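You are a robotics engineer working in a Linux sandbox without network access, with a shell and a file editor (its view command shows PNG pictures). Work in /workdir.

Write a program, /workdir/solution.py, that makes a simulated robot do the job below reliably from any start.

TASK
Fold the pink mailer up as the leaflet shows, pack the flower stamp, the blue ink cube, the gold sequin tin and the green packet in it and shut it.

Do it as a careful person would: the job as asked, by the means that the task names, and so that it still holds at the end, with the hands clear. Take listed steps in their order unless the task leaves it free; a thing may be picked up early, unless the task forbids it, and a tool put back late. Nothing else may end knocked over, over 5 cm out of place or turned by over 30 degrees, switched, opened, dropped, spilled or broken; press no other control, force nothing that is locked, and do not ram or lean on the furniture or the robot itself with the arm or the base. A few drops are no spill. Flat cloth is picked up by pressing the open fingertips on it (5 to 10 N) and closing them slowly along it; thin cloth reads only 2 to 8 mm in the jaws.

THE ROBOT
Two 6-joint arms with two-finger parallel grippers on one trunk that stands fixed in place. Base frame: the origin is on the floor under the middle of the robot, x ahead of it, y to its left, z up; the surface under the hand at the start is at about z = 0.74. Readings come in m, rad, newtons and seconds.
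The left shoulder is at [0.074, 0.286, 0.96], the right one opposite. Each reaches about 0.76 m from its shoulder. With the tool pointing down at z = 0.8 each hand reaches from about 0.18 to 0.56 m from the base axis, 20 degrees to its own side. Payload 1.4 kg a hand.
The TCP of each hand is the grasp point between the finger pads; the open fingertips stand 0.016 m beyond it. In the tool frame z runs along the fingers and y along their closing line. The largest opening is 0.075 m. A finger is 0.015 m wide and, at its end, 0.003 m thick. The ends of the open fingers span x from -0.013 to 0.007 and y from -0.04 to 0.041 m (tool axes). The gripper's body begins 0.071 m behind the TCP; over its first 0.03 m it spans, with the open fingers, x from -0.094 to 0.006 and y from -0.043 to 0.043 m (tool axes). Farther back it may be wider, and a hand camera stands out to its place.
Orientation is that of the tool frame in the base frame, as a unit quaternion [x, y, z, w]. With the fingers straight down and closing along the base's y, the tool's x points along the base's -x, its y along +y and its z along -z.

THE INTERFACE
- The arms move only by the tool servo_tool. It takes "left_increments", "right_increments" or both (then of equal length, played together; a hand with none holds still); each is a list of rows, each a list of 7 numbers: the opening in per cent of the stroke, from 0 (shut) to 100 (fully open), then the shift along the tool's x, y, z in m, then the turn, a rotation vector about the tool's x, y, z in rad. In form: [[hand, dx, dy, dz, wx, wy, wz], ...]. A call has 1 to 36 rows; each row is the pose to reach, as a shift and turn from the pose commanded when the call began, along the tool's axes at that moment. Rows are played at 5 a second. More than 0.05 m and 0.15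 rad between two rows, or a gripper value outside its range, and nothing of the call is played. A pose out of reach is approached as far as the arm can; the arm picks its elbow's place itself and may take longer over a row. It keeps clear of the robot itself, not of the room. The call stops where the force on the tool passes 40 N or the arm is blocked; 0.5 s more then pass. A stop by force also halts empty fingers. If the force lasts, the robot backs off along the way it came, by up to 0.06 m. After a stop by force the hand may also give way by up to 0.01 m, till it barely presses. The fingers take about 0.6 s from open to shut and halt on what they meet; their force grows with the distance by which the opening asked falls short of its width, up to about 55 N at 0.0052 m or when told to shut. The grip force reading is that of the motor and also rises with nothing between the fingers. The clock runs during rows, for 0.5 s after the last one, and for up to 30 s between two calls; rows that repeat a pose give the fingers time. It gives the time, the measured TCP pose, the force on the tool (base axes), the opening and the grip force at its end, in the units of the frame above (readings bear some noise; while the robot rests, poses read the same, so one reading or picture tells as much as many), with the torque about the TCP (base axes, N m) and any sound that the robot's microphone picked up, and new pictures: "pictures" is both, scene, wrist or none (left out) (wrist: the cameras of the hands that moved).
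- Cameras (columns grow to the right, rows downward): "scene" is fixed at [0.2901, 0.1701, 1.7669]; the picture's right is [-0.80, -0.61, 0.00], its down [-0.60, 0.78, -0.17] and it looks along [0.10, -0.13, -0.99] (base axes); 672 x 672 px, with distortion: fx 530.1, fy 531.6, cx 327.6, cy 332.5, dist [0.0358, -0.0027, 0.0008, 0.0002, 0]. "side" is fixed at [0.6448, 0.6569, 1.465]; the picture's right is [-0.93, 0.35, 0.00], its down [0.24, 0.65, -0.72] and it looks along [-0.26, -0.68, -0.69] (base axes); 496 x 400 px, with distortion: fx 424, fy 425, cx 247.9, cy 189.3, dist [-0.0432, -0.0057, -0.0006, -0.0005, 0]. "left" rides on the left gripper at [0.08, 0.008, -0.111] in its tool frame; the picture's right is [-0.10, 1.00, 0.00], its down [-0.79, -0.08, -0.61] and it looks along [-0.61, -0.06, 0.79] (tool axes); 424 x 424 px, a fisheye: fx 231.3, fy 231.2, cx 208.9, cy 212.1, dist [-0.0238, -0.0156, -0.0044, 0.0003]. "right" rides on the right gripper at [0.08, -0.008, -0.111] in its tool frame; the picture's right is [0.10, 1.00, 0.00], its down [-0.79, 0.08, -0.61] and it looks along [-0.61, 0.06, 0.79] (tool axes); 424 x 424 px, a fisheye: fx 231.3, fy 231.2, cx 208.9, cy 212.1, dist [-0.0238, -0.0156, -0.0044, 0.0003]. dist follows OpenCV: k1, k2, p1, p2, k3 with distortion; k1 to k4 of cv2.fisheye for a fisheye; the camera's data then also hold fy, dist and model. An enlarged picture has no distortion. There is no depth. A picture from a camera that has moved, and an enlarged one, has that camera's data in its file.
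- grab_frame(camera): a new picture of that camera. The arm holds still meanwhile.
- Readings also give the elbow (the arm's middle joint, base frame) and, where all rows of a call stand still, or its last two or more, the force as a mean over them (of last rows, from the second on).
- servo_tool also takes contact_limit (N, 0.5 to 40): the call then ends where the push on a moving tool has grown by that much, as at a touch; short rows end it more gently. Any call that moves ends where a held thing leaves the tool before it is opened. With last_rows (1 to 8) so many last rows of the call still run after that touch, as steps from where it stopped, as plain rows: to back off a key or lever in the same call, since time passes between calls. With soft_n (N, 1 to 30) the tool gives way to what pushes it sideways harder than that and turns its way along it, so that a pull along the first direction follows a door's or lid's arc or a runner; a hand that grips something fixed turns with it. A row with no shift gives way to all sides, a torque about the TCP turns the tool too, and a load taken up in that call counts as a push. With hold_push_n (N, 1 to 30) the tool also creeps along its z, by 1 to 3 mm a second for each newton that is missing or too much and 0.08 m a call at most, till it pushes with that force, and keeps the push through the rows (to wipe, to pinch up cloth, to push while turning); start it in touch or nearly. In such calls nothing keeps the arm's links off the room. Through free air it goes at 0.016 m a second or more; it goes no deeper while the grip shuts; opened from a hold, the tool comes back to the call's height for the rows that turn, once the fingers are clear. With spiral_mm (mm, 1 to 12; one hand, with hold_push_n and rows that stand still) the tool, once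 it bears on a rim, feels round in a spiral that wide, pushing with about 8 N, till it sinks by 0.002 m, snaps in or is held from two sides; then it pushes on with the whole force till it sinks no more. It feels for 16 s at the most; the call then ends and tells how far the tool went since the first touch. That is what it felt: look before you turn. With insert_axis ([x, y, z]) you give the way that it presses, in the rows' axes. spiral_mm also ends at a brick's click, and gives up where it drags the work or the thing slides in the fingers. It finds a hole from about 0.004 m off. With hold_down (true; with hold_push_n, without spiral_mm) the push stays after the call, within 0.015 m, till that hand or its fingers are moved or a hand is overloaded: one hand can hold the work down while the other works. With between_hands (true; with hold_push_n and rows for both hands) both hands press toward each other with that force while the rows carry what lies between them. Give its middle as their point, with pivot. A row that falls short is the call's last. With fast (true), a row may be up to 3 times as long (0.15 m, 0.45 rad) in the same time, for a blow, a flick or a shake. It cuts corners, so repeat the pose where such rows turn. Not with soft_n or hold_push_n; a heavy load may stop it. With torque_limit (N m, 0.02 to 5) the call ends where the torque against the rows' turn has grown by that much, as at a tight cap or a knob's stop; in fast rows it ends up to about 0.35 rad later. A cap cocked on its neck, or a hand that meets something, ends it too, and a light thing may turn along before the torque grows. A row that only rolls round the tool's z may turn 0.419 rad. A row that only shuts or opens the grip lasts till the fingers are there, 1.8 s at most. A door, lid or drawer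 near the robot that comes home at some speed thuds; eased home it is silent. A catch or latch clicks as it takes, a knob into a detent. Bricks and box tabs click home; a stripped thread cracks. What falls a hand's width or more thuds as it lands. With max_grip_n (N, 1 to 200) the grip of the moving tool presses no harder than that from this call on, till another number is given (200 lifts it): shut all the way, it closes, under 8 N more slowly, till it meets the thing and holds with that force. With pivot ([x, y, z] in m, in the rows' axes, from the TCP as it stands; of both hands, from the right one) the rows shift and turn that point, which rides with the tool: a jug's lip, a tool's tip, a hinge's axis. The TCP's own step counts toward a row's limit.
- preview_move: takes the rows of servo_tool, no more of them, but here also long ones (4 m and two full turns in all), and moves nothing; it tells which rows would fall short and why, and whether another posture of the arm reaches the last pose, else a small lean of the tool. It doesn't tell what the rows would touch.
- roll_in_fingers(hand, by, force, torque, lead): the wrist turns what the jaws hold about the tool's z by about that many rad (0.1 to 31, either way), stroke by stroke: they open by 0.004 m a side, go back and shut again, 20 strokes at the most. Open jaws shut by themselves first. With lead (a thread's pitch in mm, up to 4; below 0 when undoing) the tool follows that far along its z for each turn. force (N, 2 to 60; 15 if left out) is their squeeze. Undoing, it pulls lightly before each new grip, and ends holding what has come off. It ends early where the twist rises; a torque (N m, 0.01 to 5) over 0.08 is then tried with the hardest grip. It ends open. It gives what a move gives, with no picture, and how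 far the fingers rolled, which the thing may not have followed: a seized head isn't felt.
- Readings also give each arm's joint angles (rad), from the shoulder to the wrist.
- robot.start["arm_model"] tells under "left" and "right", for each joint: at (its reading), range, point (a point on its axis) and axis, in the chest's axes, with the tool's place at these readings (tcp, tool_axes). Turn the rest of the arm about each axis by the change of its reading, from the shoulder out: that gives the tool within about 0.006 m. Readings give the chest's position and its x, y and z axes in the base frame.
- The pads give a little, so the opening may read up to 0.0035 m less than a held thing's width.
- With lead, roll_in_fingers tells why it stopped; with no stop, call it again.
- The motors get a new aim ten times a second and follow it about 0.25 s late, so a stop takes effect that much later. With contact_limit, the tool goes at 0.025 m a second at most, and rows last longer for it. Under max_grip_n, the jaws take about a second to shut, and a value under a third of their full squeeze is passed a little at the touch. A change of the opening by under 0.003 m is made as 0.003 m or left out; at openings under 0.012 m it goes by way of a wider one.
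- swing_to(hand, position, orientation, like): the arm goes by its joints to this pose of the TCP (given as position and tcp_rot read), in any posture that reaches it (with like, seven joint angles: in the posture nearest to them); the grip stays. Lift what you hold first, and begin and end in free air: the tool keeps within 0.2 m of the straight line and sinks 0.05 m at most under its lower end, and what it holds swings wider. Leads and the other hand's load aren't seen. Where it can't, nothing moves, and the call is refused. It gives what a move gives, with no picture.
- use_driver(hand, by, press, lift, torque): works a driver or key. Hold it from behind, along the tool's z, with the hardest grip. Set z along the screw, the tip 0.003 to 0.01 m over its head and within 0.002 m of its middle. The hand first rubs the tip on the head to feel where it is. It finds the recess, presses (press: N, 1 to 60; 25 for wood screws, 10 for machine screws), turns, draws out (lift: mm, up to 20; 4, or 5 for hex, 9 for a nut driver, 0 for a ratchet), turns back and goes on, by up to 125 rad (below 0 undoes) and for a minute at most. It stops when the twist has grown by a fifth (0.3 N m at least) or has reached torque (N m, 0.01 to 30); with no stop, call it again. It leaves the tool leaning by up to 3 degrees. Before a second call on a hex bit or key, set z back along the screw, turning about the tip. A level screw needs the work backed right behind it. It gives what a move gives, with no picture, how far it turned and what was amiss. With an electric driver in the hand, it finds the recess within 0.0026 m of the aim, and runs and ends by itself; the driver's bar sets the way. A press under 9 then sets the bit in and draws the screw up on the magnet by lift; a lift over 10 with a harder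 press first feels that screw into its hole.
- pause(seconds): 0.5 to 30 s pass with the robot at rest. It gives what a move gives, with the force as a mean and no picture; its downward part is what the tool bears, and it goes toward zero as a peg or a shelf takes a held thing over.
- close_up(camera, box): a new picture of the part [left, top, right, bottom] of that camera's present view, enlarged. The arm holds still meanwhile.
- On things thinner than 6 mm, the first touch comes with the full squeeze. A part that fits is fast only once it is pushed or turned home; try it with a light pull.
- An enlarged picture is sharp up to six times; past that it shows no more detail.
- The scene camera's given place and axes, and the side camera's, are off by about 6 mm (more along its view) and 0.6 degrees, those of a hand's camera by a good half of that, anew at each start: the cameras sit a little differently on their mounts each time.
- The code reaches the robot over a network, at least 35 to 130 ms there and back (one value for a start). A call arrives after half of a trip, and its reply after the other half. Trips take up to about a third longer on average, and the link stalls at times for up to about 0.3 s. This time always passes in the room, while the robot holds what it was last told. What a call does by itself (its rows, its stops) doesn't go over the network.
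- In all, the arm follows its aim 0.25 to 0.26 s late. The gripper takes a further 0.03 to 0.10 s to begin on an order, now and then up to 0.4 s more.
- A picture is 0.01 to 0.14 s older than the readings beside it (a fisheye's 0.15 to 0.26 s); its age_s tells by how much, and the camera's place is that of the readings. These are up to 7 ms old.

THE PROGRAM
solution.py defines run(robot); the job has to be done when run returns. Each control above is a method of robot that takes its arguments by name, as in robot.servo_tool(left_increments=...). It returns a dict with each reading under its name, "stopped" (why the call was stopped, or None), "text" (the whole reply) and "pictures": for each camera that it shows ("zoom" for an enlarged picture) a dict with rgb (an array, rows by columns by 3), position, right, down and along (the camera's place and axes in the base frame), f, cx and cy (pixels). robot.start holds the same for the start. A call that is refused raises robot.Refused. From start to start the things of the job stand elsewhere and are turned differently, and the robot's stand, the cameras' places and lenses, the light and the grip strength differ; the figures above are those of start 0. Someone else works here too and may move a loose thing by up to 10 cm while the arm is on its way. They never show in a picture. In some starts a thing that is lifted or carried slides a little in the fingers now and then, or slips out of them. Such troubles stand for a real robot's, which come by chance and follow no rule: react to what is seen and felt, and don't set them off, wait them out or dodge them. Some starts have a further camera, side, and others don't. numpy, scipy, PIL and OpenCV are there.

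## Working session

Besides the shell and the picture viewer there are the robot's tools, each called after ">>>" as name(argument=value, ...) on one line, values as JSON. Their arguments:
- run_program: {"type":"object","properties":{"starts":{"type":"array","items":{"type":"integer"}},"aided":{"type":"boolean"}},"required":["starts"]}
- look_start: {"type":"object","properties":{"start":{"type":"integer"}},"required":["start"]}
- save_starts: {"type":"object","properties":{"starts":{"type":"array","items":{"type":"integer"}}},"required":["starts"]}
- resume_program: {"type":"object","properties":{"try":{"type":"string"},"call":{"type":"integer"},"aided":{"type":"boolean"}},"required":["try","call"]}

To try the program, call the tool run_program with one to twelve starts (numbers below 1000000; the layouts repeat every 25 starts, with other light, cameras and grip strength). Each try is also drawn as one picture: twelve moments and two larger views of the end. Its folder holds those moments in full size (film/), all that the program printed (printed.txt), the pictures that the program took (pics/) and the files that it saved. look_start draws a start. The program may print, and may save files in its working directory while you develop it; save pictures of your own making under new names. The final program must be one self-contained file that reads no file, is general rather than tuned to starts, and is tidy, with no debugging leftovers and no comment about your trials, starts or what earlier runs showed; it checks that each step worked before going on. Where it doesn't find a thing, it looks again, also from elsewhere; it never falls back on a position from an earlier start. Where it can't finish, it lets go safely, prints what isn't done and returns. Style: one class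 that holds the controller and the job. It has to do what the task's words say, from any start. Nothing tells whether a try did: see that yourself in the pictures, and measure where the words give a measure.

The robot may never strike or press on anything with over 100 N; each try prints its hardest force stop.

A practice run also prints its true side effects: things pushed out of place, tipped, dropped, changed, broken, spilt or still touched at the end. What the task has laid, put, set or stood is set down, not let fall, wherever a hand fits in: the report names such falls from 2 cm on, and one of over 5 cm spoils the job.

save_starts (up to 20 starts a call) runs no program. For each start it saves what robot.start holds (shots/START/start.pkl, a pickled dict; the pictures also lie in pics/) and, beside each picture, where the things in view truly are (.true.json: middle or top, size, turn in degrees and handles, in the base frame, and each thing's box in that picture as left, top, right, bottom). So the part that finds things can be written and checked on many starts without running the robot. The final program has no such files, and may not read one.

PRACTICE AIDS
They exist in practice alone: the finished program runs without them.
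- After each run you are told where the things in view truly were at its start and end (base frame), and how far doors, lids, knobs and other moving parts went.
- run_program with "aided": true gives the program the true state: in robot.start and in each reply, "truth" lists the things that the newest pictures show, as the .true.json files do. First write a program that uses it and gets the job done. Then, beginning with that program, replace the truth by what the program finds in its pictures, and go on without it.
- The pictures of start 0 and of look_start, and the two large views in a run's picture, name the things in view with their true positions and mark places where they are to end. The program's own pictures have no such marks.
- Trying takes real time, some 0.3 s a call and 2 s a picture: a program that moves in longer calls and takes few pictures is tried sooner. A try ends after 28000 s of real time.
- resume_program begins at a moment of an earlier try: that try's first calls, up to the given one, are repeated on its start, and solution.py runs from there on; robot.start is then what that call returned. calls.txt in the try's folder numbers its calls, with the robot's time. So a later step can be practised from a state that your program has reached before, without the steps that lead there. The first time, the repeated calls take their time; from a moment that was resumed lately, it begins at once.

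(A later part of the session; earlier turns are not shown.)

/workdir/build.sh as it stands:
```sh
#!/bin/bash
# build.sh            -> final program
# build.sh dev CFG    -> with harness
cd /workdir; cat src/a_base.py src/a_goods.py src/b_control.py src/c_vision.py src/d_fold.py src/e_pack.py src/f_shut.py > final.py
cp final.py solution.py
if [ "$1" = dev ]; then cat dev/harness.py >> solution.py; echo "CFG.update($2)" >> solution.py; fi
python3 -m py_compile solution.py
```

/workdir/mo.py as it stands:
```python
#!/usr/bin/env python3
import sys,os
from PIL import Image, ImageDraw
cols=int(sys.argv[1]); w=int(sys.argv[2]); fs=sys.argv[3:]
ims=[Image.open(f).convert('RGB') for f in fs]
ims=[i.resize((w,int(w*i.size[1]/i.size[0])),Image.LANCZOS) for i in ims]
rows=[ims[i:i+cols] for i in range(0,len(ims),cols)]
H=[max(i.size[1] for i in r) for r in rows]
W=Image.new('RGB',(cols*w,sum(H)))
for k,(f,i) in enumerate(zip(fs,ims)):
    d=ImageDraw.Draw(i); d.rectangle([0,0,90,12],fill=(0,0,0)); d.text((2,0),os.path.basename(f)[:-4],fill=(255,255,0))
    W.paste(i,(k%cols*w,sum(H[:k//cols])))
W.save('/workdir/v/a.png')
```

```bash
cd /workdir && for r in runs/125_start3002 runs/126_start3003; do grep -v "roll_side\|right_back" $r/log.txt | cut -c1-150 | awk '/draw_down/{n++; if(n>1 && !h) next} /heard/{h=1} /squeeze/{n=0;h=0} {print}' | grep -v "^     all"; done
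```

```text
== 8 the left wall @234 t=386.4 real=0
#235 t=390.6 hold_side r tip=[ -5.8 -93.5  31.2] err=[2.2 1.3 1.2] rot=0.3 F=[ 0.1 -0.4 -0.4] gap=31.6 G=0 q=[ 51  54  69  36 109  41]
#236 t=393.2 pinch r tip=[ -6.  -94.   30.5] err=[2.  0.8 0.5] rot=0.4 F=[1.2 1.7 1.8] gap=9.0 G=35 q=[ 51  54  69  36 109  41]
#237 t=394.2 hold_side r tip=[ -6.8 -94.6  28.8] err=[ 1.2  0.2 -1.2] rot=0.3 F=[1.5 1.2 7.5] gap=9.0 G=35 q=[ 51  54  69  35 109  41]
  look14 #241 share=0.81 box=[405.1 180.4   4.3]  back=88
#248 t=416.1 squeeze_side l tip=[-4.9 88.7 25. ] err=[ 3.2 -7.1  2.9] rot=1.9 F=[-0.2 -0.8  2.7] gap=31.0 G=0 q=[  7  19 134  -1  95  14]
#249 t=418.3 squeeze_side l tip=[-7.6 97.  39.6] err=[ 0.4  3.2 -0.4] rot=0.9 F=[ 0.9 -1.6 -6.3] gap=8.7 G=56 q=[  7  17 133   5  97  13]
#250 t=419.7 draw_down l tip=[-9.7 97.3 38.7] err=[-1.7  3.5 -0.9] rot=0.9 F=[ 1.9 -0.6 -4.1] gap=9.3 G=14 q=[  7  17 133   4  97  13]
   heard 256 click, click
#256 t=425.6 draw_down l tip=[-6.5 96.7 26.6] err=[1.5 2.9 5. ] rot=0.9 F=[-4.   1.3 13.5] gap=9.3 G=14 q=[  7  19 134   1  97  13]
#257 t=426.6 draw_down l tip=[-6.1 96.6 28. ] err=[2.  2.8 1.4] rot=0.9 F=[0.5 0.2 2. ] gap=9.3 G=14 q=[  7  19 134   1  97  13]
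#258 t=427.8 lock_side l tip=[-8.3 96.8 20.6] err=[-0.3  0.2  0.6] rot=0.2 F=[ 0.2 -0.5  1.2] gap=30.1 G=0 q=[  6  20 134   0  96  13]
#259 t=429.2 lock_side l tip=[-8.7 97.2 99.6] err=[-0.7  0.7 -0.4] rot=0.3 F=[ 0.8  0.6 -0.5] gap=30.1 G=0 q=[  6   8 127  19  96  13]
#260 t=431.0 release r tip=[ -9.1 -94.7  28. ] err=[-1.1  0.1 -2. ] rot=0.3 F=[-0.2  1.2 -0.4] gap=31.9 G=0 q=[ 52  54  69  36 109  41]
#261 t=432.4 withdraw r tip=[-35.3 -95.7  90.9] err=[ 1.1 -0.9 -3.1] rot=0.2 F=[ 0.7  1.6 -0.7] gap=31.9 G=0 q=[ 54  45  71  44 109  43]
#262 t=436.8 hold_front r tip=[-59.6 -56.   34.4] err=[ 1.2 -1.   2.4] rot=0.4 F=[1.  1.1 0.1] gap=40.9 G=0 q=[ 51  45  89  14  68 -42]
#263 t=440.1 pinch r tip=[-60.  -56.4  32.9] err=[ 1.5 -1.4  0.9] rot=0.3 F=[-0.5 -0.5  0.6] gap=2.5 G=30 q=[ 51  45  89  14  68 -42]
#264 t=441.1 hold_front r tip=[-61.1 -57.   31.4] err=[ 0.4 -2.  -0.6] rot=0.1 F=[-0.1  0.1  9.9] gap=2.5 G=30 q=[ 51  45  89  14  67 -42]
#265 t=444.9 press_top l tip=[-5.1 92.5 77.7] err=[-1.1 -1.1  1.7] rot=0.3 F=[0.  0.1 1.1] gap=0.0 G=41 q=[ 14  21 114  39  93 -68]
#266 t=445.9 press_top l tip=[-4.4 92.3 69. ] err=[-0.4 -1.3  1. ] rot=0.2 F=[-0.   1.   0.4] gap=0.0 G=40 q=[ 14  23 114  37  93 -68]
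#267 t=446.9 press_top l tip=[-4.7 92.8 67. ] err=[-0.7 -0.8  2. ] rot=0.2 F=[ 0.4 -1.3  6.9] gap=0.0 G=41 q=[ 14  23 115  36  93 -68]
#268 t=447.9 press_top l tip=[-4.  93.3 66.5] err=[-0.  -0.3  4.5] rot=0.3 F=[-1.  -1.8 11.1] gap=0.0 G=40 q=[ 14  23 115  36  94 -68]
#269 t=448.8 press_top l tip=[-4.3 93.6 65.2] err=[-0.3  0.   6.2] rot=0.4 F=[-1.6 -2.4 14.4] gap=0.0 G=40 q=[ 14  23 115  36  94 -68]
#270 t=449.8 press_top l tip=[-4.3 93.7 64.4] err=[-0.3  0.1  8.4] rot=0.6 F=[-3.9 -3.9 21.4] gap=0.0 G=40 q=[ 14  23 115  36  94 -68]
#271 t=450.8 press_top l tip=[-4.3 93.5 63.5] err=[-0.3 -0.1 10.5] rot=0.8 F=[-4.2 -4.6 26.6] gap=0.0 G=41 q=[ 14  23 115  36  94 -68]
#272 t=451.8 press_top l tip=[ -5.   95.3 101. ] err=[-1.   1.7  1. ] rot=0.4 F=[-0.3  0.  -0.5] gap=0.0 G=41 q=[ 14  19 111  44  94 -69]
#273 t=453.2 rest l tip=[-12.  200.1 129.8] err=[ 0.3  0.2 -0.2] rot=0.1 F=[-2.  -0.  -0.5] gap=75.0 G=0 q=[ -21   21  101   65   64 -105]
#274 t=454.8 release r tip=[-58.2 -55.5  34.6] err=[ 3.3 -0.5  2.6] rot=0.6 F=[-1.4 -0.6  0.5] gap=32.2 G=0 q=[ 50  45  89  14  67 -42]
#275 t=456.2 withdraw r tip=[-59.1 -94.9  92.3] err=[2.4 0.3 2.9] rot=0.4 F=[1.  1.2 0.2] gap=32.2 G=0 q=[ 47  34  93  23  66 -45]
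#276 t=457.6 rest r tip=[  -6.2 -200.4  132.1] err=[ 1.4 -0.3  2.1] rot=0.4 F=[ 0.4 -0.2  0.5] gap=75.0 G=0 q=[ 33  31  86  43  65 -62]
  look15 #280 share=0.83 box=[406.  182.7   4.4]  
== 9 bringing the box near @280 t=459.0 real=116
== 7 the right wall @186 t=309.5 real=0
#187 t=312.1 hold_front l tip=[-58.1  55.4  32.6] err=[1.6 0.4 0.6] rot=0.5 F=[-2.1 -0.4  0.3] gap=40.0 G=0 q=[ -1  19 132  25  56 -93]
#188 t=315.3 pinch l tip=[-60.2  55.1  31.8] err=[ 1.3  0.1 -0.2] rot=0.1 F=[ 0.   0.  -0.2] gap=2.5 G=29 q=[ -1  20 132  25  55 -93]
#189 t=316.3 hold_front l tip=[-61.6  54.9  30.9] err=[-0.1 -0.1 -1.1] rot=0.1 F=[-0.  -0.4  6.4] gap=2.5 G=29 q=[ -1  19 133  25  56 -93]
  look12 #193 share=0.86 box=[412.2 191.8   3. ]  back=68
#204 t=344.8 squeeze_side r tip=[ -3.3 -85.3  26.1] err=[ 4.8 10.5  4. ] rot=2.7 F=[-0.9  0.4  1.9] gap=29.5 G=1 q=[ 54  53  71  30 108  47]
#205 t=347.0 squeeze_side r tip=[ -8.9 -95.6  35.9] err=[-0.9 -1.8 -4.1] rot=0.5 F=[ 0.5 -0.9 -3.8] gap=8.6 G=45 q=[ 54  53  69  36 109  46]
#206 t=348.8 draw_down r tip=[ -9.  -94.5  35.4] err=[-1.  -0.7 -0.5] rot=0.3 F=[-0.5 -2.  -1.1] gap=9.0 G=16 q=[ 54  53  70  35 109  46]
   heard 213 click, click
#213 t=356.1 draw_down r tip=[ -7.  -95.9  25.3] err=[ 1.  -2.1 10.4] rot=0.8 F=[-3.8 -3.  16.3] gap=9.0 G=16 q=[ 54  54  71  33 110  46]
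#214 t=357.0 draw_down r tip=[ -6.8 -95.1  28.5] err=[ 1.2 -1.3  3.2] rot=0.7 F=[-1.2 -0.5  3.4] gap=9.0 G=16 q=[ 54  53  70  34 110  46]
#215 t=358.4 lock_side r tip=[ -7.8 -96.5  19.3] err=[ 0.3 -1.4 -0.7] rot=0.5 F=[ 0.5  1.2 -0.1] gap=30.2 G=0 q=[ 54  54  71  32 109  46]
#216 t=359.7 lock_side r tip=[ -8.1 -95.7  98.4] err=[-0.1 -0.6 -1.6] rot=0.4 F=[ 0.6  0.8 -1.1] gap=30.2 G=0 q=[ 54  49  62  47 109  46]
#217 t=363.5 press_top r tip=[ -4.  -93.2  76.8] err=[-0.  -1.   0.8] rot=0.2 F=[0.8 0.2 0. ] gap=0.0 G=41 q=[ 59  59  52  52 107 -37]
#218 t=364.5 press_top r tip=[ -4.2 -91.7  69.3] err=[-0.2  0.5  1.3] rot=0.2 F=[1.6 1.  1.7] gap=0.0 G=41 q=[ 59  59  52  50 107 -37]
#219 t=365.5 press_top r tip=[ -2.9 -92.8  68.6] err=[ 1.1 -0.7  3.6] rot=0.7 F=[-1.3 -2.1  3.4] gap=0.0 G=40 q=[ 59  59  53  50 108 -37]
#220 t=366.4 press_top r tip=[ -2.9 -93.6  68. ] err=[ 1.1 -1.4  6. ] rot=1.2 F=[-0.6  2.3  6.6] gap=0.0 G=40 q=[ 59  59  53  50 108 -37]
#221 t=367.4 press_top r tip=[ -2.5 -94.2  66.8] err=[ 1.5 -2.   7.8] rot=1.6 F=[-1.9  1.9  9.3] gap=0.0 G=41 q=[ 59  59  53  49 109 -37]
#222 t=368.4 press_top r tip=[ -2.8 -94.   65.8] err=[ 1.2 -1.9  9.8] rot=1.8 F=[-2.3  3.2 12.7] gap=0.0 G=41 q=[ 60  59  54  49 109 -37]
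#223 t=369.3 press_top r tip=[ -2.3 -94.1  64.9] err=[ 1.7 -1.9 11.8] rot=2.0 F=[-3.5  3.4 14.3] gap=0.0 G=41 q=[ 60  59  54  48 109 -37]
#224 t=370.3 press_top r tip=[ -2.9 -93.7  64.5] err=[ 1.1 -1.6 14.5] rot=2.1 F=[-5.4  0.7 15.8] gap=0.0 G=40 q=[ 60  59  54  48 109 -37]
#225 t=371.3 press_top r tip=[ -2.3 -93.7  64. ] err=[ 1.7 -1.6 17. ] rot=2.6 F=[-6.3  2.2 19.4] gap=0.0 G=40 q=[ 60  59  54  48 110 -37]
#226 t=372.2 press_top r tip=[ -2.2 -94.   63.4] err=[ 1.8 -1.9 19.4] rot=2.8 F=[-6.2  2.  21.8] gap=0.0 G=40 q=[ 60  59  55  48 110 -37]
#227 t=373.4 press_top r tip=[ -4.2 -92.3  99.2] err=[-0.2 -0.2 -0.8] rot=0.6 F=[-2.2 -2.4 -1. ] gap=0.0 G=40 q=[ 59  58  47  56 108 -38]
#228 t=375.0 rest r tip=[  -3.8 -198.7  128.9] err=[-0.7  1.5 -1.1] rot=0.3 F=[ 2.1  0.7 -0.4] gap=74.9 G=0 q=[ 35  29  89  39  65 -58]
#229 t=376.8 release l tip=[-60.4  55.6  32.5] err=[1.1 0.6 0.5] rot=0.2 F=[-0.9 -0.4 -0. ] gap=32.0 G=0 q=[ -1  19 133  25  55 -92]
#230 t=378.1 withdraw l tip=[-62.3  95.3  89. ] err=[-0.8  0.1 -0.3] rot=0.4 F=[-0.1 -1.  -1.1] gap=32.0 G=0 q=[  -9   12  126   45   56 -102]
#231 t=379.5 rest l tip=[-17.5 199.6 130.3] err=[-0.6  0.   0.3] rot=0.2 F=[0.9 0.2 0.3] gap=74.9 G=0 q=[ -23   21  102   66   62 -116]
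  look13 #235 share=0.83 box=[409.2 190.3   3.3]  
== 8 the left wall @235 t=380.8 real=127
#236 t=385.7 hold_side r tip=[ -8.3 -94.4  30.8] err=[-0.3  0.4  0.8] rot=0.2 F=[-0.5 -0.8  0.7] gap=32.4 G=0 q=[ 54  52  72  33 109  46]
#237 t=388.5 pinch r tip=[ -7.6 -94.4  30.2] err=[0.4 0.4 0.2] rot=0.3 F=[ 0.6 -0.7  1.3] gap=9.0 G=34 q=[ 54  52  72  33 109  46]
#238 t=389.4 hold_side r tip=[ -8.5 -95.2  28. ] err=[-0.5 -0.4 -2. ] rot=0.2 F=[-1.2 -1.3  4.4] gap=9.0 G=33 q=[ 54  52  72  33 109  46]
  look14 #242 share=0.80 box=[408.2 188.3   3.2]  back=89
#249 t=410.3 squeeze_side l tip=[-3.7 89.1 24.6] err=[ 4.3 -6.7  2.5] rot=2.1 F=[ 0.4 -2.   2.3] gap=29.2 G=1 q=[  5  18 136  -1  92   3]
#250 t=412.5 squeeze_side l tip=[-9.7 96.5 38.1] err=[-1.7  2.7 -1.9] rot=1.1 F=[ 1.1 -1.5 -6.1] gap=8.6 G=54 q=[  5  15 135   4  95   3]
#251 t=413.9 draw_down l tip=[-9.9 96.9 37.2] err=[-1.9  3.1 -0.9] rot=1.1 F=[ 0.2  0.5 -2.8] gap=9.0 G=17 q=[  5  16 135   4  95   3]
   heard 257 click, click
#257 t=419.7 draw_down l tip=[-7.6 95.6 25.3] err=[0.4 1.8 5.2] rot=0.7 F=[-4.7  0.4 15.6] gap=9.0 G=16 q=[  5  18 136   0  95   3]
#258 t=420.6 draw_down l tip=[-6.7 95.5 26.6] err=[1.4 1.7 1.3] rot=0.7 F=[-1.5 -0.   1.7] gap=9.0 G=17 q=[  5  18 136   0  95   3]
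#259 t=421.8 lock_side l tip=[-7.7 95.6 21.3] err=[0.4 0.1 1.3] rot=0.2 F=[-0.2 -0.8  0.7] gap=30.2 G=0 q=[  5  19 136  -1  94   3]
#260 t=423.2 lock_side l tip=[-7.6 96.2 99.8] err=[ 0.4  0.7 -0.2] rot=0.3 F=[ 0.5 -0.1 -0.1] gap=30.2 G=0 q=[  5   6 129  19  94   3]
#261 t=424.9 release r tip=[ -8.6 -93.8  29.8] err=[-0.6  1.  -0.2] rot=0.2 F=[ 0.7 -0.2 -1. ] gap=32.0 G=0 q=[ 54  52  73  33 109  46]
#262 t=426.3 withdraw r tip=[-36.8 -95.2  91.9] err=[-0.4 -0.4 -2. ] rot=0.4 F=[1.  0.3 0.7] gap=32.0 G=0 q=[ 57  43  73  42 110  49]
#263 t=430.7 hold_front r tip=[-60.4 -54.7  32.5] err=[-0.1  0.3  0.5] rot=0.2 F=[-0.5 -0.9  0.1] gap=41.0 G=0 q=[ 54  43  92  10  69 -36]
#264 t=433.5 pinch r tip=[-62.3 -55.3  30. ] err=[-0.8 -0.3 -2. ] rot=0.4 F=[ 0.7  0.9 -0.5] gap=2.5 G=29 q=[ 54  43  93   9  69 -36]
#265 t=434.4 hold_front r tip=[-64.6 -56.5  28.6] err=[-3.1 -1.5 -3.4] rot=0.5 F=[1.2 0.9 4.4] gap=2.5 G=28 q=[ 54  43  94   9  69 -36]
#266 t=438.2 press_top l tip=[-4.2 91.9 76.8] err=[-0.2 -0.6  0.8] rot=0.3 F=[-0.3 -0.7  0.9] gap=0.0 G=40 q=[ 12  20 117  38  92 -79]
#267 t=439.2 press_top l tip=[-3.6 91.7 69.4] err=[ 0.4 -0.8  1.4] rot=0.4 F=[-0.3  0.3  0.1] gap=0.0 G=40 q=[ 12  21 117  36  92 -79]
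#268 t=440.2 press_top l tip=[-4.7 92.7 66.6] err=[-0.7  0.2  1.6] rot=0.2 F=[ 0.4 -0.5  4.7] gap=0.0 G=41 q=[ 12  21 118  36  92 -79]
#269 t=441.1 press_top l tip=[-4.3 93.  66.5] err=[-0.3  0.5  4.5] rot=0.3 F=[-1.1 -1.1  9.3] gap=0.0 G=40 q=[ 12  21 118  36  92 -79]
#270 t=442.1 press_top l tip=[-4.7 93.1 64.9] err=[-0.7  0.7  5.9] rot=0.3 F=[-1.9 -1.6 14.8] gap=0.0 G=40 q=[ 12  21 118  35  92 -79]
#271 t=443.1 press_top l tip=[-4.7 93.7 63.6] err=[-0.7  1.2  7.6] rot=0.5 F=[-3.2 -3.8 22.1] gap=0.0 G=40 q=[ 12  21 118  35  92 -79]
#272 t=444.0 press_top l tip=[-3.9 93.2 99.5] err=[ 0.1  0.7 -0.5] rot=0.4 F=[-0.  -0.4 -0.9] gap=0.0 G=40 q=[ 12  17 114  43  92 -79]
#273 t=445.4 rest l tip=[-16.5 199.5 129.9] err=[-0.1 -0.1 -0.1] rot=0.4 F=[-1.4 -1.5  0.1] gap=74.9 G=0 q=[ -23   20  104   65   62 -115]
#274 t=446.9 release r tip=[-61.4 -53.6  32.7] err=[0.1 1.4 0.7] rot=0.1 F=[-0.8 -0.3  0.7] gap=32.4 G=0 q=[ 54  43  93   9  69 -36]
#275 t=448.3 withdraw r tip=[-61.6 -94.1  87.9] err=[-0.1  1.1 -1.5] rot=0.2 F=[ 1.5  1.1 -0.8] gap=32.4 G=0 q=[ 50  32  98  17  67 -40]
#276 t=449.8 rest r tip=[  -4.  -199.9  129.3] err=[-0.4  0.3 -0.7] rot=0.4 F=[1.3 0.5 0. ] gap=74.9 G=0 q=[ 35  28  90  39  65 -58]
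  look15 #280 share=0.82 box=[409.6 190.8   3. ]  
== 9 bringing the box near @280 t=451.1 real=247
```

```bash
cd /workdir && awk '/^== 11/{f=1} f' runs/121_start3005/log.txt | grep -v "^     all\|File\|\^\^\|~~" | cut -c1-170 | head -75; ls runs/121_start3005/pics | grep png | tail -32 | tr '\n' ' '
```

```text
== 11 packing the blue ink cube @328 t=538.3 real=1151
#329 t=539.6 rest l tip=[  1.6 201.4 130. ] err=[-0.1  1.1  0. ] rot=0.3 F=[ 0.2 -0.1  0.4] gap=75.0 G=0 q=[ -2  14 111  55  60 -85]
#329 t=539.6 rest r tip=[ -22.2 -200.   129.7] err=[-0.6 -0.9 -0.3] rot=0.1 F=[0.7 0.3 0.4] gap=72.5 G=0 q=[ 16  24  97  54  60 -76]
  look20 #333 share=0.82 box=[405.3  64.2   7.9]  lid=-24
#334 t=542.9 rest l tip=[  0.  200.5 130.3] err=[-0.   0.3  0.4] rot=0.4 F=[-1.7 -0.2 -0. ] gap=75.0 G=0 q=[ -2  15 110  55  60 -86]
#334 t=542.9 rest r tip=[ -20.7 -200.7  128.5] err=[-0.6 -1.4 -1.4] rot=0.1 F=[-2.2 -0.4  0.4] gap=72.5 G=0 q=[ 16  25  96  54  60 -75]
   see blue ink cube #336 scene none (1) None
   see blue ink cube #336 scene none (18) None
   see blue ink cube #337 right none (1) None
   see blue ink cube #337 right none (18) None
   see blue ink cube #338 left none (1) None
   see blue ink cube #338 left none (18) None
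#339 t=548.6 rest l tip=[  0.  200.5 130.3] err=[-0.   0.3  0.4] rot=0.4 F=[ 0.3 -0.2 -0. ] gap=75.0 G=0 q=[ -2  15 110  55  60 -86]
#339 t=548.6 rest r tip=[ -20.  -200.6  129.1] err=[ 0.1 -1.3 -0.9] rot=0.3 F=[-0.6 -0.2  0.1] gap=72.5 G=0 q=[ 16  25  96  54  60 -75]
#340 t=552.1 find l tip=[-57.4 346.3 239.4] err=[ 0.8 -0.8 -0.6] rot=0.2 F=[-0.2 -0.4 -0.3] gap=75.0 G=0 q=[-18   9  91  82  90 -17]
#340 t=552.1 find r tip=[-178.3 -373.   238.6] err=[-0.1  0.3 -1.4] rot=0.4 F=[-0.3  0.5  0.7] gap=72.5 G=0 q=[ -7   1 100  81  90  -5]
   see blue ink cube #342 scene 0.89 [ 498. -257.  749.] 80 h=17  0.3s
#343 t=557.2 rest l tip=[ -0.4 200.6 130.3] err=[-0.5  0.3  0.3] rot=0.3 F=[-0.5  0.7  0.6] gap=75.0 G=0 q=[ -2  15 110  56  60 -86]
#343 t=557.2 rest r tip=[ -20.6 -200.1  128.3] err=[-0.6 -0.9 -1.7] rot=0.4 F=[-1.9  0.4 -0.3] gap=72.5 G=0 q=[ 16  26  96  54  60 -75]
#344 t=561.9 approach r tip=[  47.1 -330.8  115. ] err=[-0.6  0.1 -0.3] rot=0.3 F=[-0.5  0.3 -0.4] gap=55.6 G=0 q=[  8  19 115  10 102  16]
   see blue ink cube #346 right 0.91 [ 499. -254.  749.] 85 h=17  0.3s
#347 t=566.3 approach r tip=[  48.8 -327.3   14.6] err=[ 0.   0.6 -0.8] rot=0.4 F=[-0.1  0.2  1.1] gap=55.6 G=0 q=[  8  34 122 -11 102  16]
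#348 t=569.6 carry r tip=[  48.2 -327.7   13.9] err=[-0.6  0.3 -1.5] rot=0.4 F=[ 0.5  0.8 -0.1] gap=35.7 G=16 q=[  8  34 122 -11 102  16]
#349 t=570.6 carry r tip=[  48.4 -328.6   43.3] err=[-0.5 -0.7 -2. ] rot=0.3 F=[-0.4  0.1 -1.1] gap=35.7 G=16 q=[  8  29 121  -5 102  16]
#350 t=573.0 put_in r tip=[ -24.2 -220.1   45.1] err=[ 0.8 -0.1 -0.2] rot=0.2 F=[-0.8 -0.3  0.6] gap=35.7 G=15 q=[ 24  19 137 -12 100  15]
  look21 #354 share=0.80 box=[404.6  63.9   8. ]  
   STOP 355 stopped in row 9 (right hand): the held thing left the tool; the commanded pose is now the measured one
#356 t=579.5 put_in r tip=[ 26.7 -34.4  98.3] err=[ 0.7 -0.4  1. ] rot=0.3 F=[-1.7 -2.   0.4] gap=0.0 G=0 q=[ 46  36  93  21 113  34]
#357 t=580.6 rise r tip=[ 26.1 -34.2  99.4] err=[ 0.1 -0.2 -0.6] rot=0.2 F=[ 2.4  1.  -0.6] gap=0.0 G=0 q=[ 46  35  93  21 113  34]
#358 t=583.6 leave_goods r tip=[  -9.8 -251.   130.4] err=[ 0.2 -1.   0.4] rot=0.3 F=[ 0.4  0.4 -0.3] gap=0.0 G=0 q=[ 18   6 127   9  97  10]
Traceback (most recent call last):
RuntimeError: the right hand does not hold the good

#359 t=585.0 release l tip=[  0.4 201.  130.2] err=[-0.5  0.3  0.3] rot=0.3 F=[0.1 0.7 0.4] gap=75.0 G=0 q=[ -2  15 110  56  60 -86]
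#360 t=586.2 withdraw l tip=[  0.6 225.1 172.5] err=[-1.6 -0.5 -0.8] rot=0.4 F=[ 0.1 -0.  -1.4] gap=75.0 G=0 q=[ -6  13 102  68  60 -90]
#361 t=587.3 rise l tip=[  0.6 225.1 172.5] err=[-1.6 -0.5 -0.8] rot=0.4 F=[-0.  -0.3 -1.2] gap=75.0 G=0 q=[ -6  13 102  68  60 -90]
#362 t=588.3 rest l tip=[  0.5 200.  130.7] err=[-0.  -0.3  0.7] rot=0.1 F=[-0.2  0.3  1.3] gap=75.0 G=0 q=[ -2  15 110  56  60 -86]
#363 t=590.1 release r tip=[ -10.  -249.3  130.4] err=[0.  0.7 0.4] rot=0.3 F=[ 0.3 -0.6 -0.8] gap=31.9 G=0 q=[ 19   6 127   9  97  10]
#364 t=591.5 withdraw r tip=[ -42.3 -249.3  168.3] err=[-0.1  0.7  0. ] rot=0.2 F=[ 0.7  0.5 -0.1] gap=31.9 G=0 q=[ 20  -5 129  19  98  11]
#365 t=592.5 rise r tip=[ -42.6 -249.3  167.9] err=[-0.4  0.7 -0.4] rot=0.2 F=[ 0.7 -1.  -0.2] gap=31.9 G=0 q=[ 20  -5 129  19  98  11]
#366 t=595.5 rest r tip=[ -21.2 -199.5  129.9] err=[-0.7 -0.3 -0.1] rot=0.3 F=[-1.4 -0.4  0.6] gap=75.0 G=0 q=[ 16  25  96  54  60 -75]
  look22 #371 share=0.81 box=[404.1  64.2   7.9]  
#372 t=599.3 rest l tip=[  0.4 199.8 130.7] err=[ 0.3 -0.5  0.7] rot=0.1 F=[0.7 0.9 0.6] gap=75.0 G=0 q=[ -2  15 110  56  60 -86]
#372 t=599.3 rest r tip=[ -20.3 -199.5  130.7] err=[-0.2 -0.3  0.7] rot=0.1 F=[-1.5 -0.8  0.3] gap=75.0 G=0 q=[ 16  25  96  54  60 -75]
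  look23 #376 share=0.82 box=[403.6  64.3   7.9]  lid=-24
#377 t=602.7 rest l tip=[ -0.5 200.4 130.8] err=[-0.7  0.2  0.8] rot=0.2 F=[ 1.  -0.1  0.3] gap=75.0 G=0 q=[ -2  15 110  56  60 -86]
#377 t=602.7 rest r tip=[ -20.2 -199.7  130.7] err=[-0.  -0.5  0.7] rot=0.1 F=[-1.5  0.2  0.2] gap=75.0 G=0 q=[ 16  25  96  54  60 -75]
   see blue ink cube #379 scene none (1) None
   see blue ink cube #379 scene none (18) None
   see blue ink cube #380 right none (1) None
   see blue ink cube #380 right none (18) None
   see blue ink cube #381 left none (1) None
   see blue ink cube #381 left none (18) None
#382 t=608.5 rest l tip=[ -1.2 200.5 130.3] err=[-1.4  0.3  0.3] rot=0.3 F=[0.5 0.5 0.3] gap=75.0 G=0 q=[ -2  15 110  56  60 -86]
#382 t=608.5 rest r tip=[ -20.2 -199.7  130.7] err=[-0.  -0.5  0.7] rot=0.1 F=[-1.6 -0.5 -0.7] gap=75.0 G=0 q=[ 16  25  96  54  60 -75]
#383 t=612.0 find l tip=[-56.7 345.8 240.6] err=[-0.3 -1.   0.6] rot=0.2 F=[-0.4 -0.2 -1. ] gap=75.0 G=0 q=[-18   9  91  82  90 -17]
#383 t=612.0 find r tip=[-176.4 -373.4  239.6] err=[ 0.4  0.1 -0.4] rot=0.3 F=[-0.4  0.5 -0.9] gap=75.0 G=0 q=[ -7   1 100  81  90  -5]
   see blue ink cube #385 scene none (1) None
   see blue ink cube #385 scene none (18) None
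   see blue ink cube #386 right none (1) None
   see blue ink cube #386 right none (18) None
   see blue ink cube #387 left none (1) None
   see blue ink cube #387 left none (18) None
#388 t=619.9 rest l tip=[ -0.2 201.3 130. ] err=[-0.4  1.  -0. ] rot=0.6 F=[-0.6  0.4  0. ] gap=75.0 G=0 q=[ -2  15 110  55  60 -85]
#388 t=619.9 rest r tip=[ -20.9 -200.9  130.1] err=[-0.7 -1.7  0.1] rot=0.4 F=[-2.4 -0.1 -0.1] gap=75.0 G=0 q=[ 16  25  96  54  60 -75]
#389 t=623.2 find l tip=[100.8 324.7 200.6] err=[-1.3 -0.   0.6] rot=0.1 F=[-1.3  0.5 -1.2] gap=75.0 G=0 q=[-13  29  72  65  87 -12]
#389 t=623.2 find r tip=[   8.1 -419.3  200.2] err=[-0.5  0.2  0.2] rot=0.2 F=[-1.7  0.6 -0.2] gap=75.0 G=0 q=[-8 29 73 65 89 -5]
   see blue ink cube #391 scene none (1) None
   see blue ink cube #391 scene none (18) None
   see blue ink cube #392 right none (1) None
448_left.png 449_right.png 452_scene.png 453_right.png 454_left.png 458_scene.png 459_right.png 460_left.png 464_scene.png 465_right.png 466_left.png 470_scene.png 471_right.png 472_left.png 482_scene.png 483_left.png 484_right.png 487_scene.png 488_left.png 489_right.png 492_scene.png 493_right.png 494_left.png 498_scene.png 499_right.png 500_left.png 504_scene.png 505_right.png 506_left.png 510_scene.png 511_right.png 512_left.png 
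```

```bash
cd /workdir && P=runs/121_start3005/pics; ls $P | grep png | awk -F_ '$1>=412 && $1<=450' | tr '\n' ' '; python3 mo.py 4 480 $P/492_scene.png $P/493_right.png $P/498_scene.png $P/499_right.png $P/504_scene.png $P/505_right.png $P/510_scene.png $P/511_right.png
```

```text
412_right.png 413_left.png 417_scene.png 418_right.png 419_left.png 423_scene.png 424_right.png 425_left.png 429_scene.png 430_right.png 431_left.png 442_scene.png 443_left.png 444_right.png 447_scene.png 448_left.png 449_right.png 
```

View /workdir/v/a.png

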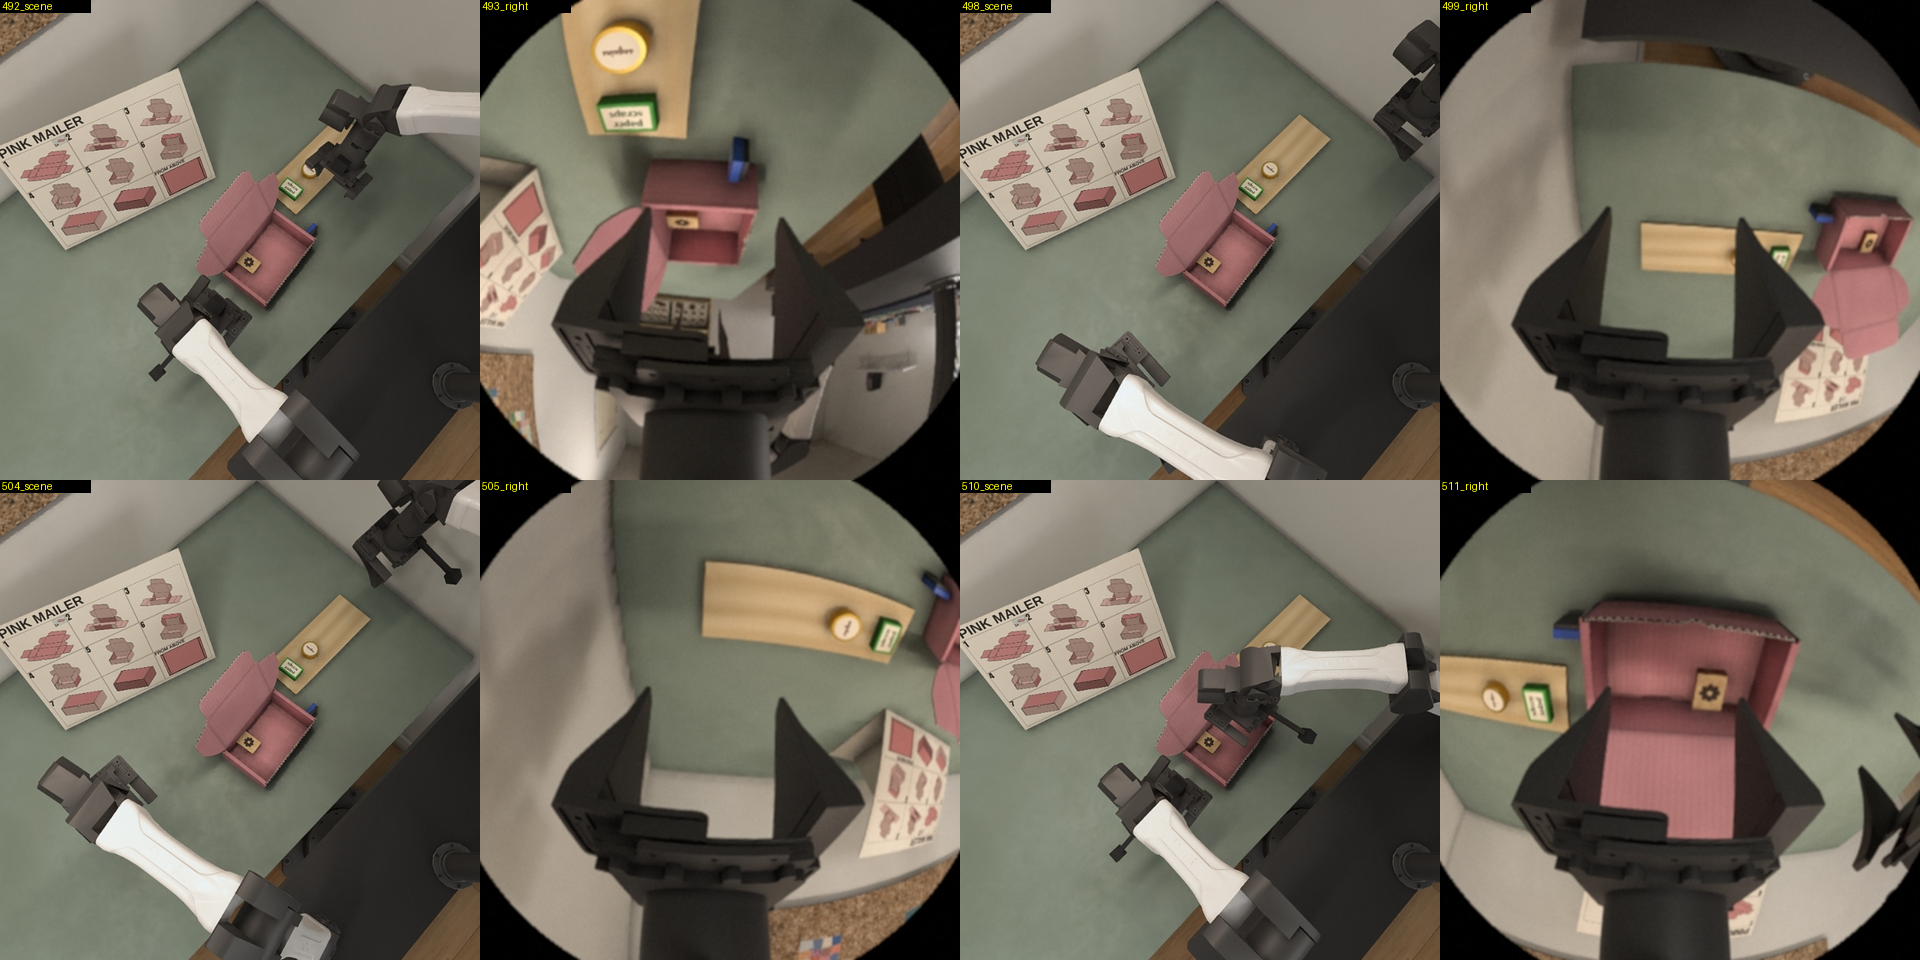

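```bash
cd /workdir && ./build.sh && ls runs/121_start3005/look_*.pkl | tail -1; cat dev/relook.py | head -20; python3 - <<'E'
import cv2
im=cv2.imread('/workdir/runs/121_start3005/pics/493_right.png')
a=cv2.resize(im[105:185,190:270],None,fx=6,fy=6,interpolation=cv2.INTER_CUBIC)
im=cv2.imread('/workdir/runs/121_start3005/pics/498_scene.png')
b=cv2.resize(im[295:355,405:465],(480,480),interpolation=cv2.INTER_CUBIC)
cv2.imwrite('/workdir/v/a.png',cv2.hconcat([a,b]))
E
grep -l "h=36\|h=46\|h=50\|h=54" runs/*/log.txt | head -20; grep -h "h=36\|h=46\|h=50\|h=54" runs/*/log.txt | head -30
```

```text
runs/121_start3005/look_27.pkl
import sys,pickle,importlib.util,numpy as np,cv2
sp=importlib.util.spec_from_file_location('f','/workdir/final.py'); F=importlib.util.module_from_spec(sp); sp.loader.exec_module(F)
np.set_printoptions(precision=1,suppress=True)
def relook(run,k,loose=None,shift=(0,0,0)):
    d=pickle.load(open(f'/workdir/runs/{run}/look_{k:02d}.pkl','rb')); st=pickle.load(open(f'/workdir/runs/{run}/state_{d["step"]}.pkl','rb'))
    P=F.Packer.__new__(F.Packer); P.chains=d['chains']; P.state,P.covariance=[a.copy() for a in d['before']]; P.locked=set(st['locked'])
    P.state[48:50]+=shift[:2]; P.state[53]+=np.radians(shift[2])
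    pics={}
    for p in d['pics']:
        c=cv2.GaussianBlur(p['rgb'].astype(np.float32),(0,0),0.7); l=c.sum(2); pics[p['camera']]=dict(p,colour=c,light=l,pink=(l-3*c[...,1])/(l+40))
    P.picture=lambda cam:pics[cam]
    fit=P.fit
    def f(*a): r=fit(*a); P.share=r[2]; return r
    P.fit=f; loose=loose or d['loose']
    try: P.look(**loose)
    except RuntimeError as e: print(e)
    print(run,k,f'{P.share:.2f}',P.box_place(),{n:round(P.angle(n)) for n in loose},'was',d['after'][48:50])
    return P
if __name__=='__main__': relook(sys.argv[1],int(sys.argv[2]))
```

View /workdir/v/a.png

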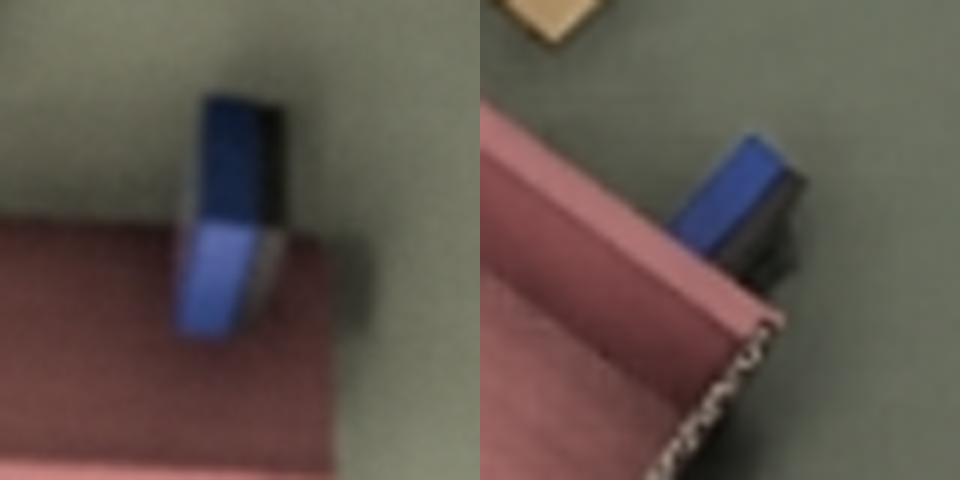

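```bash
cd /workdir && ls && wc -l src/*.py && cat src/a_goods.py
```

```text
__pycache__
build.sh
dev
exp.sh
final.py
last.sh
mk.sh
mk4.sh
mk5.sh
mo.py
pics
runs
shots
solution.py
src
src_101
src_102
src_113
src_118
src_121
start0
v
  378 src/a_base.py
  104 src/a_goods.py
  205 src/b_control.py
  227 src/c_vision.py
  537 src/d_fold.py
  215 src/e_pack.py
  184 src/f_shut.py
 1850 total


# --------------------------------------------------------------- the goods

# Colours are log(red / green), log(blue / green) and half the log of the lightness.
BLUE, LETTERS, GREEN, GOLD = (-0.24, 0.48, -0.13), (-0.1, 0.25, 0.05), (-0.3, -0.65, -0.18), (0.25, -0.65, -0.08)
WOOD, FLOWER, LABEL = (0.19, -0.33, 0.12), (0.28, -0.36, -0.5), (0.09, -0.17, 0.16)
SUPPORTS = {9.0: (0.19, -0.33, -0.03), 0.0: (-0.03, -0.14, -0.15), 3.0: (0.39, -0.03, -0.08)}
SHADE = (0.06, -0.08, -0.35)


def oblong(length, width):
    return vec((1, 1, 0), (-1, 1, 0), (-1, -1, 0), (1, -1, 0)) * (length / 2, width / 2, 0)


def disc(width):
    return np.array([Rz(angle) @ X * width / 2 for angle in range(0, 360, 15)])


def posed(height, *marks):
    """One way a good can lie: its height, and the shapes and colours of its body and print from above."""
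    body = marks[0][0]
    return SimpleNamespace(height=height, marks=marks, size=np.ptp(body, axis=0)[:2], round=len(body) > 4,
                           least_share=0.62 if len(marks) > 1 else 0.75)


def good(row, column, *marks, height=17.0):
    """A thing to pack: its slot in the box, its looks when upright, and when it has fallen on an edge or its face."""
    upright, colour = posed(height, *marks), marks[0][1]
    on_edge = [posed(tall, (oblong(long, height), colour)) for long, tall in set(itertools.permutations(upright.size))]
    return SimpleNamespace(row=row, column=column, pitch=40 if row > 0 else 15,
                           upright=upright, fallen=on_edge + [posed(height, marks[0])])


GOODS = {
    "flower stamp": good(1, 1, (oblong(50, 36), WOOD), (disc(21), FLOWER), (disc(6), WOOD)),
    "blue ink cube": good(1, -1, (oblong(36, 36), BLUE), (disc(22), LETTERS)),
    "gold sequin tin": good(-1, 1, (disc(46), GOLD), (disc(35), LABEL)),
    "green packet": good(-1, -1, (oblong(54, 36), GREEN), (oblong(46, 28), LABEL)),
}


def tints(colour):
    red, green, blue = np.log(colour + 8).transpose(2, 0, 1)
    return np.dstack([red - green, blue - green, (red + green + blue) / 6])


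def likeness(shape, yaw, support, foot, pitch):
    """How a good looks on the level of its top, where its foot appears shifted."""
    half = int((np.hypot(*shape.size) / 2 + 1) / pitch)
    image = np.full((6 * half + 3, 6 * half + 3, 3), SUPPORTS[support], np.float32)
    marks = [(outline @ Rz(yaw).T, colour) for outline, colour in shape.marks]
    body, colour = marks[0]
    for outline, colour in [(np.vstack([body, body + foot]), np.add(colour, SHADE))] + marks:
        pixels = outline[:, 1::-1] * 3 / pitch + 3 * half + 1
        fill(image, cv2.convexHull(pixels.astype(np.float32))[:, 0], tuple(colour))
    return cv2.GaussianBlur(cv2.resize(image, None, fx=1 / 3, fy=1 / 3, interpolation=cv2.INTER_AREA), (0, 0), 2.4 / pitch)


def match_good(view, shape, support, middle, reach, pitch, yaws):
    """The place around middle where a good fits a view best, with the share of its looks that is seen there."""
    xs, ys = (middle[i] + np.arange(-reach - 36, reach + 37, pitch) for i in range(2))
    above = cv2.GaussianBlur(from_above(view, view["tints"], xs, ys, TABLE + support + shape.height), (0, 0), 1.2 / pitch)
    foot = (view["place"] - middle) * (1, 1, 0) * shape.height / (view["place"][2] - TABLE - support)
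    models = [likeness(shape, yaw, support, foot, pitch) for yaw in yaws]
    half = len(models[0]) // 2
    mean, square = (cv2.blur(image, models[0].shape[:2])[half:-half, half:-half] for image in (above, above ** 2))
    off_colour = ((mean - models[0].mean((0, 1)))[..., :2] ** 2).sum(2)
    spread = np.sqrt((square - mean ** 2).sum(2) + 0.3 * off_colour + 0.003)
    scores = np.array([cv2.matchTemplate(above, model, cv2.TM_CCOEFF) / np.sqrt(model.var((0, 1)).sum())
                       for model in models]) / spread / (2 * half + 1) ** 2
    k, i, j = np.unravel_index(scores.argmax(), scores.shape)
    return SimpleNamespace(share=scores[k, i, j], shape=shape, yaw=yaws[k],
                           place=vec(xs[i + half], ys[j + half], TABLE + support))


def support_at(view, place):
    """The height of what lies round a place, told by its colour."""
    ring = sample(view["tints"], project(view, place + disc(80))[None], 0.0)[0]
    return min(SUPPORTS, key=lambda support: np.median(np.linalg.norm((ring - SUPPORTS[support])[:, :2], axis=1)))


def locate(view, shape, middles, reach=100):
    """The best fit of a good within reach of any of some places."""
    rough = [match_good(view, shape, support, middle, reach, 3.0, range(0, 180, 20))
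             for middle in middles for support in SUPPORTS]
    rough.sort(key=lambda one: -one.share)
    return max((match_good(view, shape, support_at(view, one.place), one.place, 18, 1.0, range(0, 180, 5))
                for one in rough[:3]), key=lambda one: one.share)


def hand_clearance(tip, turn, gap, points):
    """How far some points stay from the blocks that make up fingers, gripper and camera."""
    blocks = [((-20, 6), gap / 2 + 6, (0, 29)), ((-60, 6), gap / 2 + 12, (29, 42)), ((-92, 6), gap / 2 + 16, (42, 87)),
              ((-94, 35), 43, (87, 235)), ((0, 107), 25, (118, 140))]
    local = (points - tip) @ turn * (1, 1, -1)
    return min(np.maximum(vec(xs[0], -y, zs[0]) - local, local - vec(xs[1], y, zs[1])).max(1).min()
               for xs, y, zs in blocks)


WHOLE_TABLE = [vec(x, y, TABLE) for x in (240, 430, 620) for y in range(-500, 600, 190)]
ASIDE = {"left": at((300, 400, 980), DOWN, FULL_GAP), "right": at((280, -330, 980), DOWN, FULL_GAP)}
AHEAD = {"left": at((460, 400, 940), Ry(-15) @ DOWN, FULL_GAP), "right": at((470, -350, 940), Ry(-15) @ DOWN, FULL_GAP)}
ABOVE = {"right": at((360, 40, 890), Rz(8) @ DOWN, FULL_GAP)}
```

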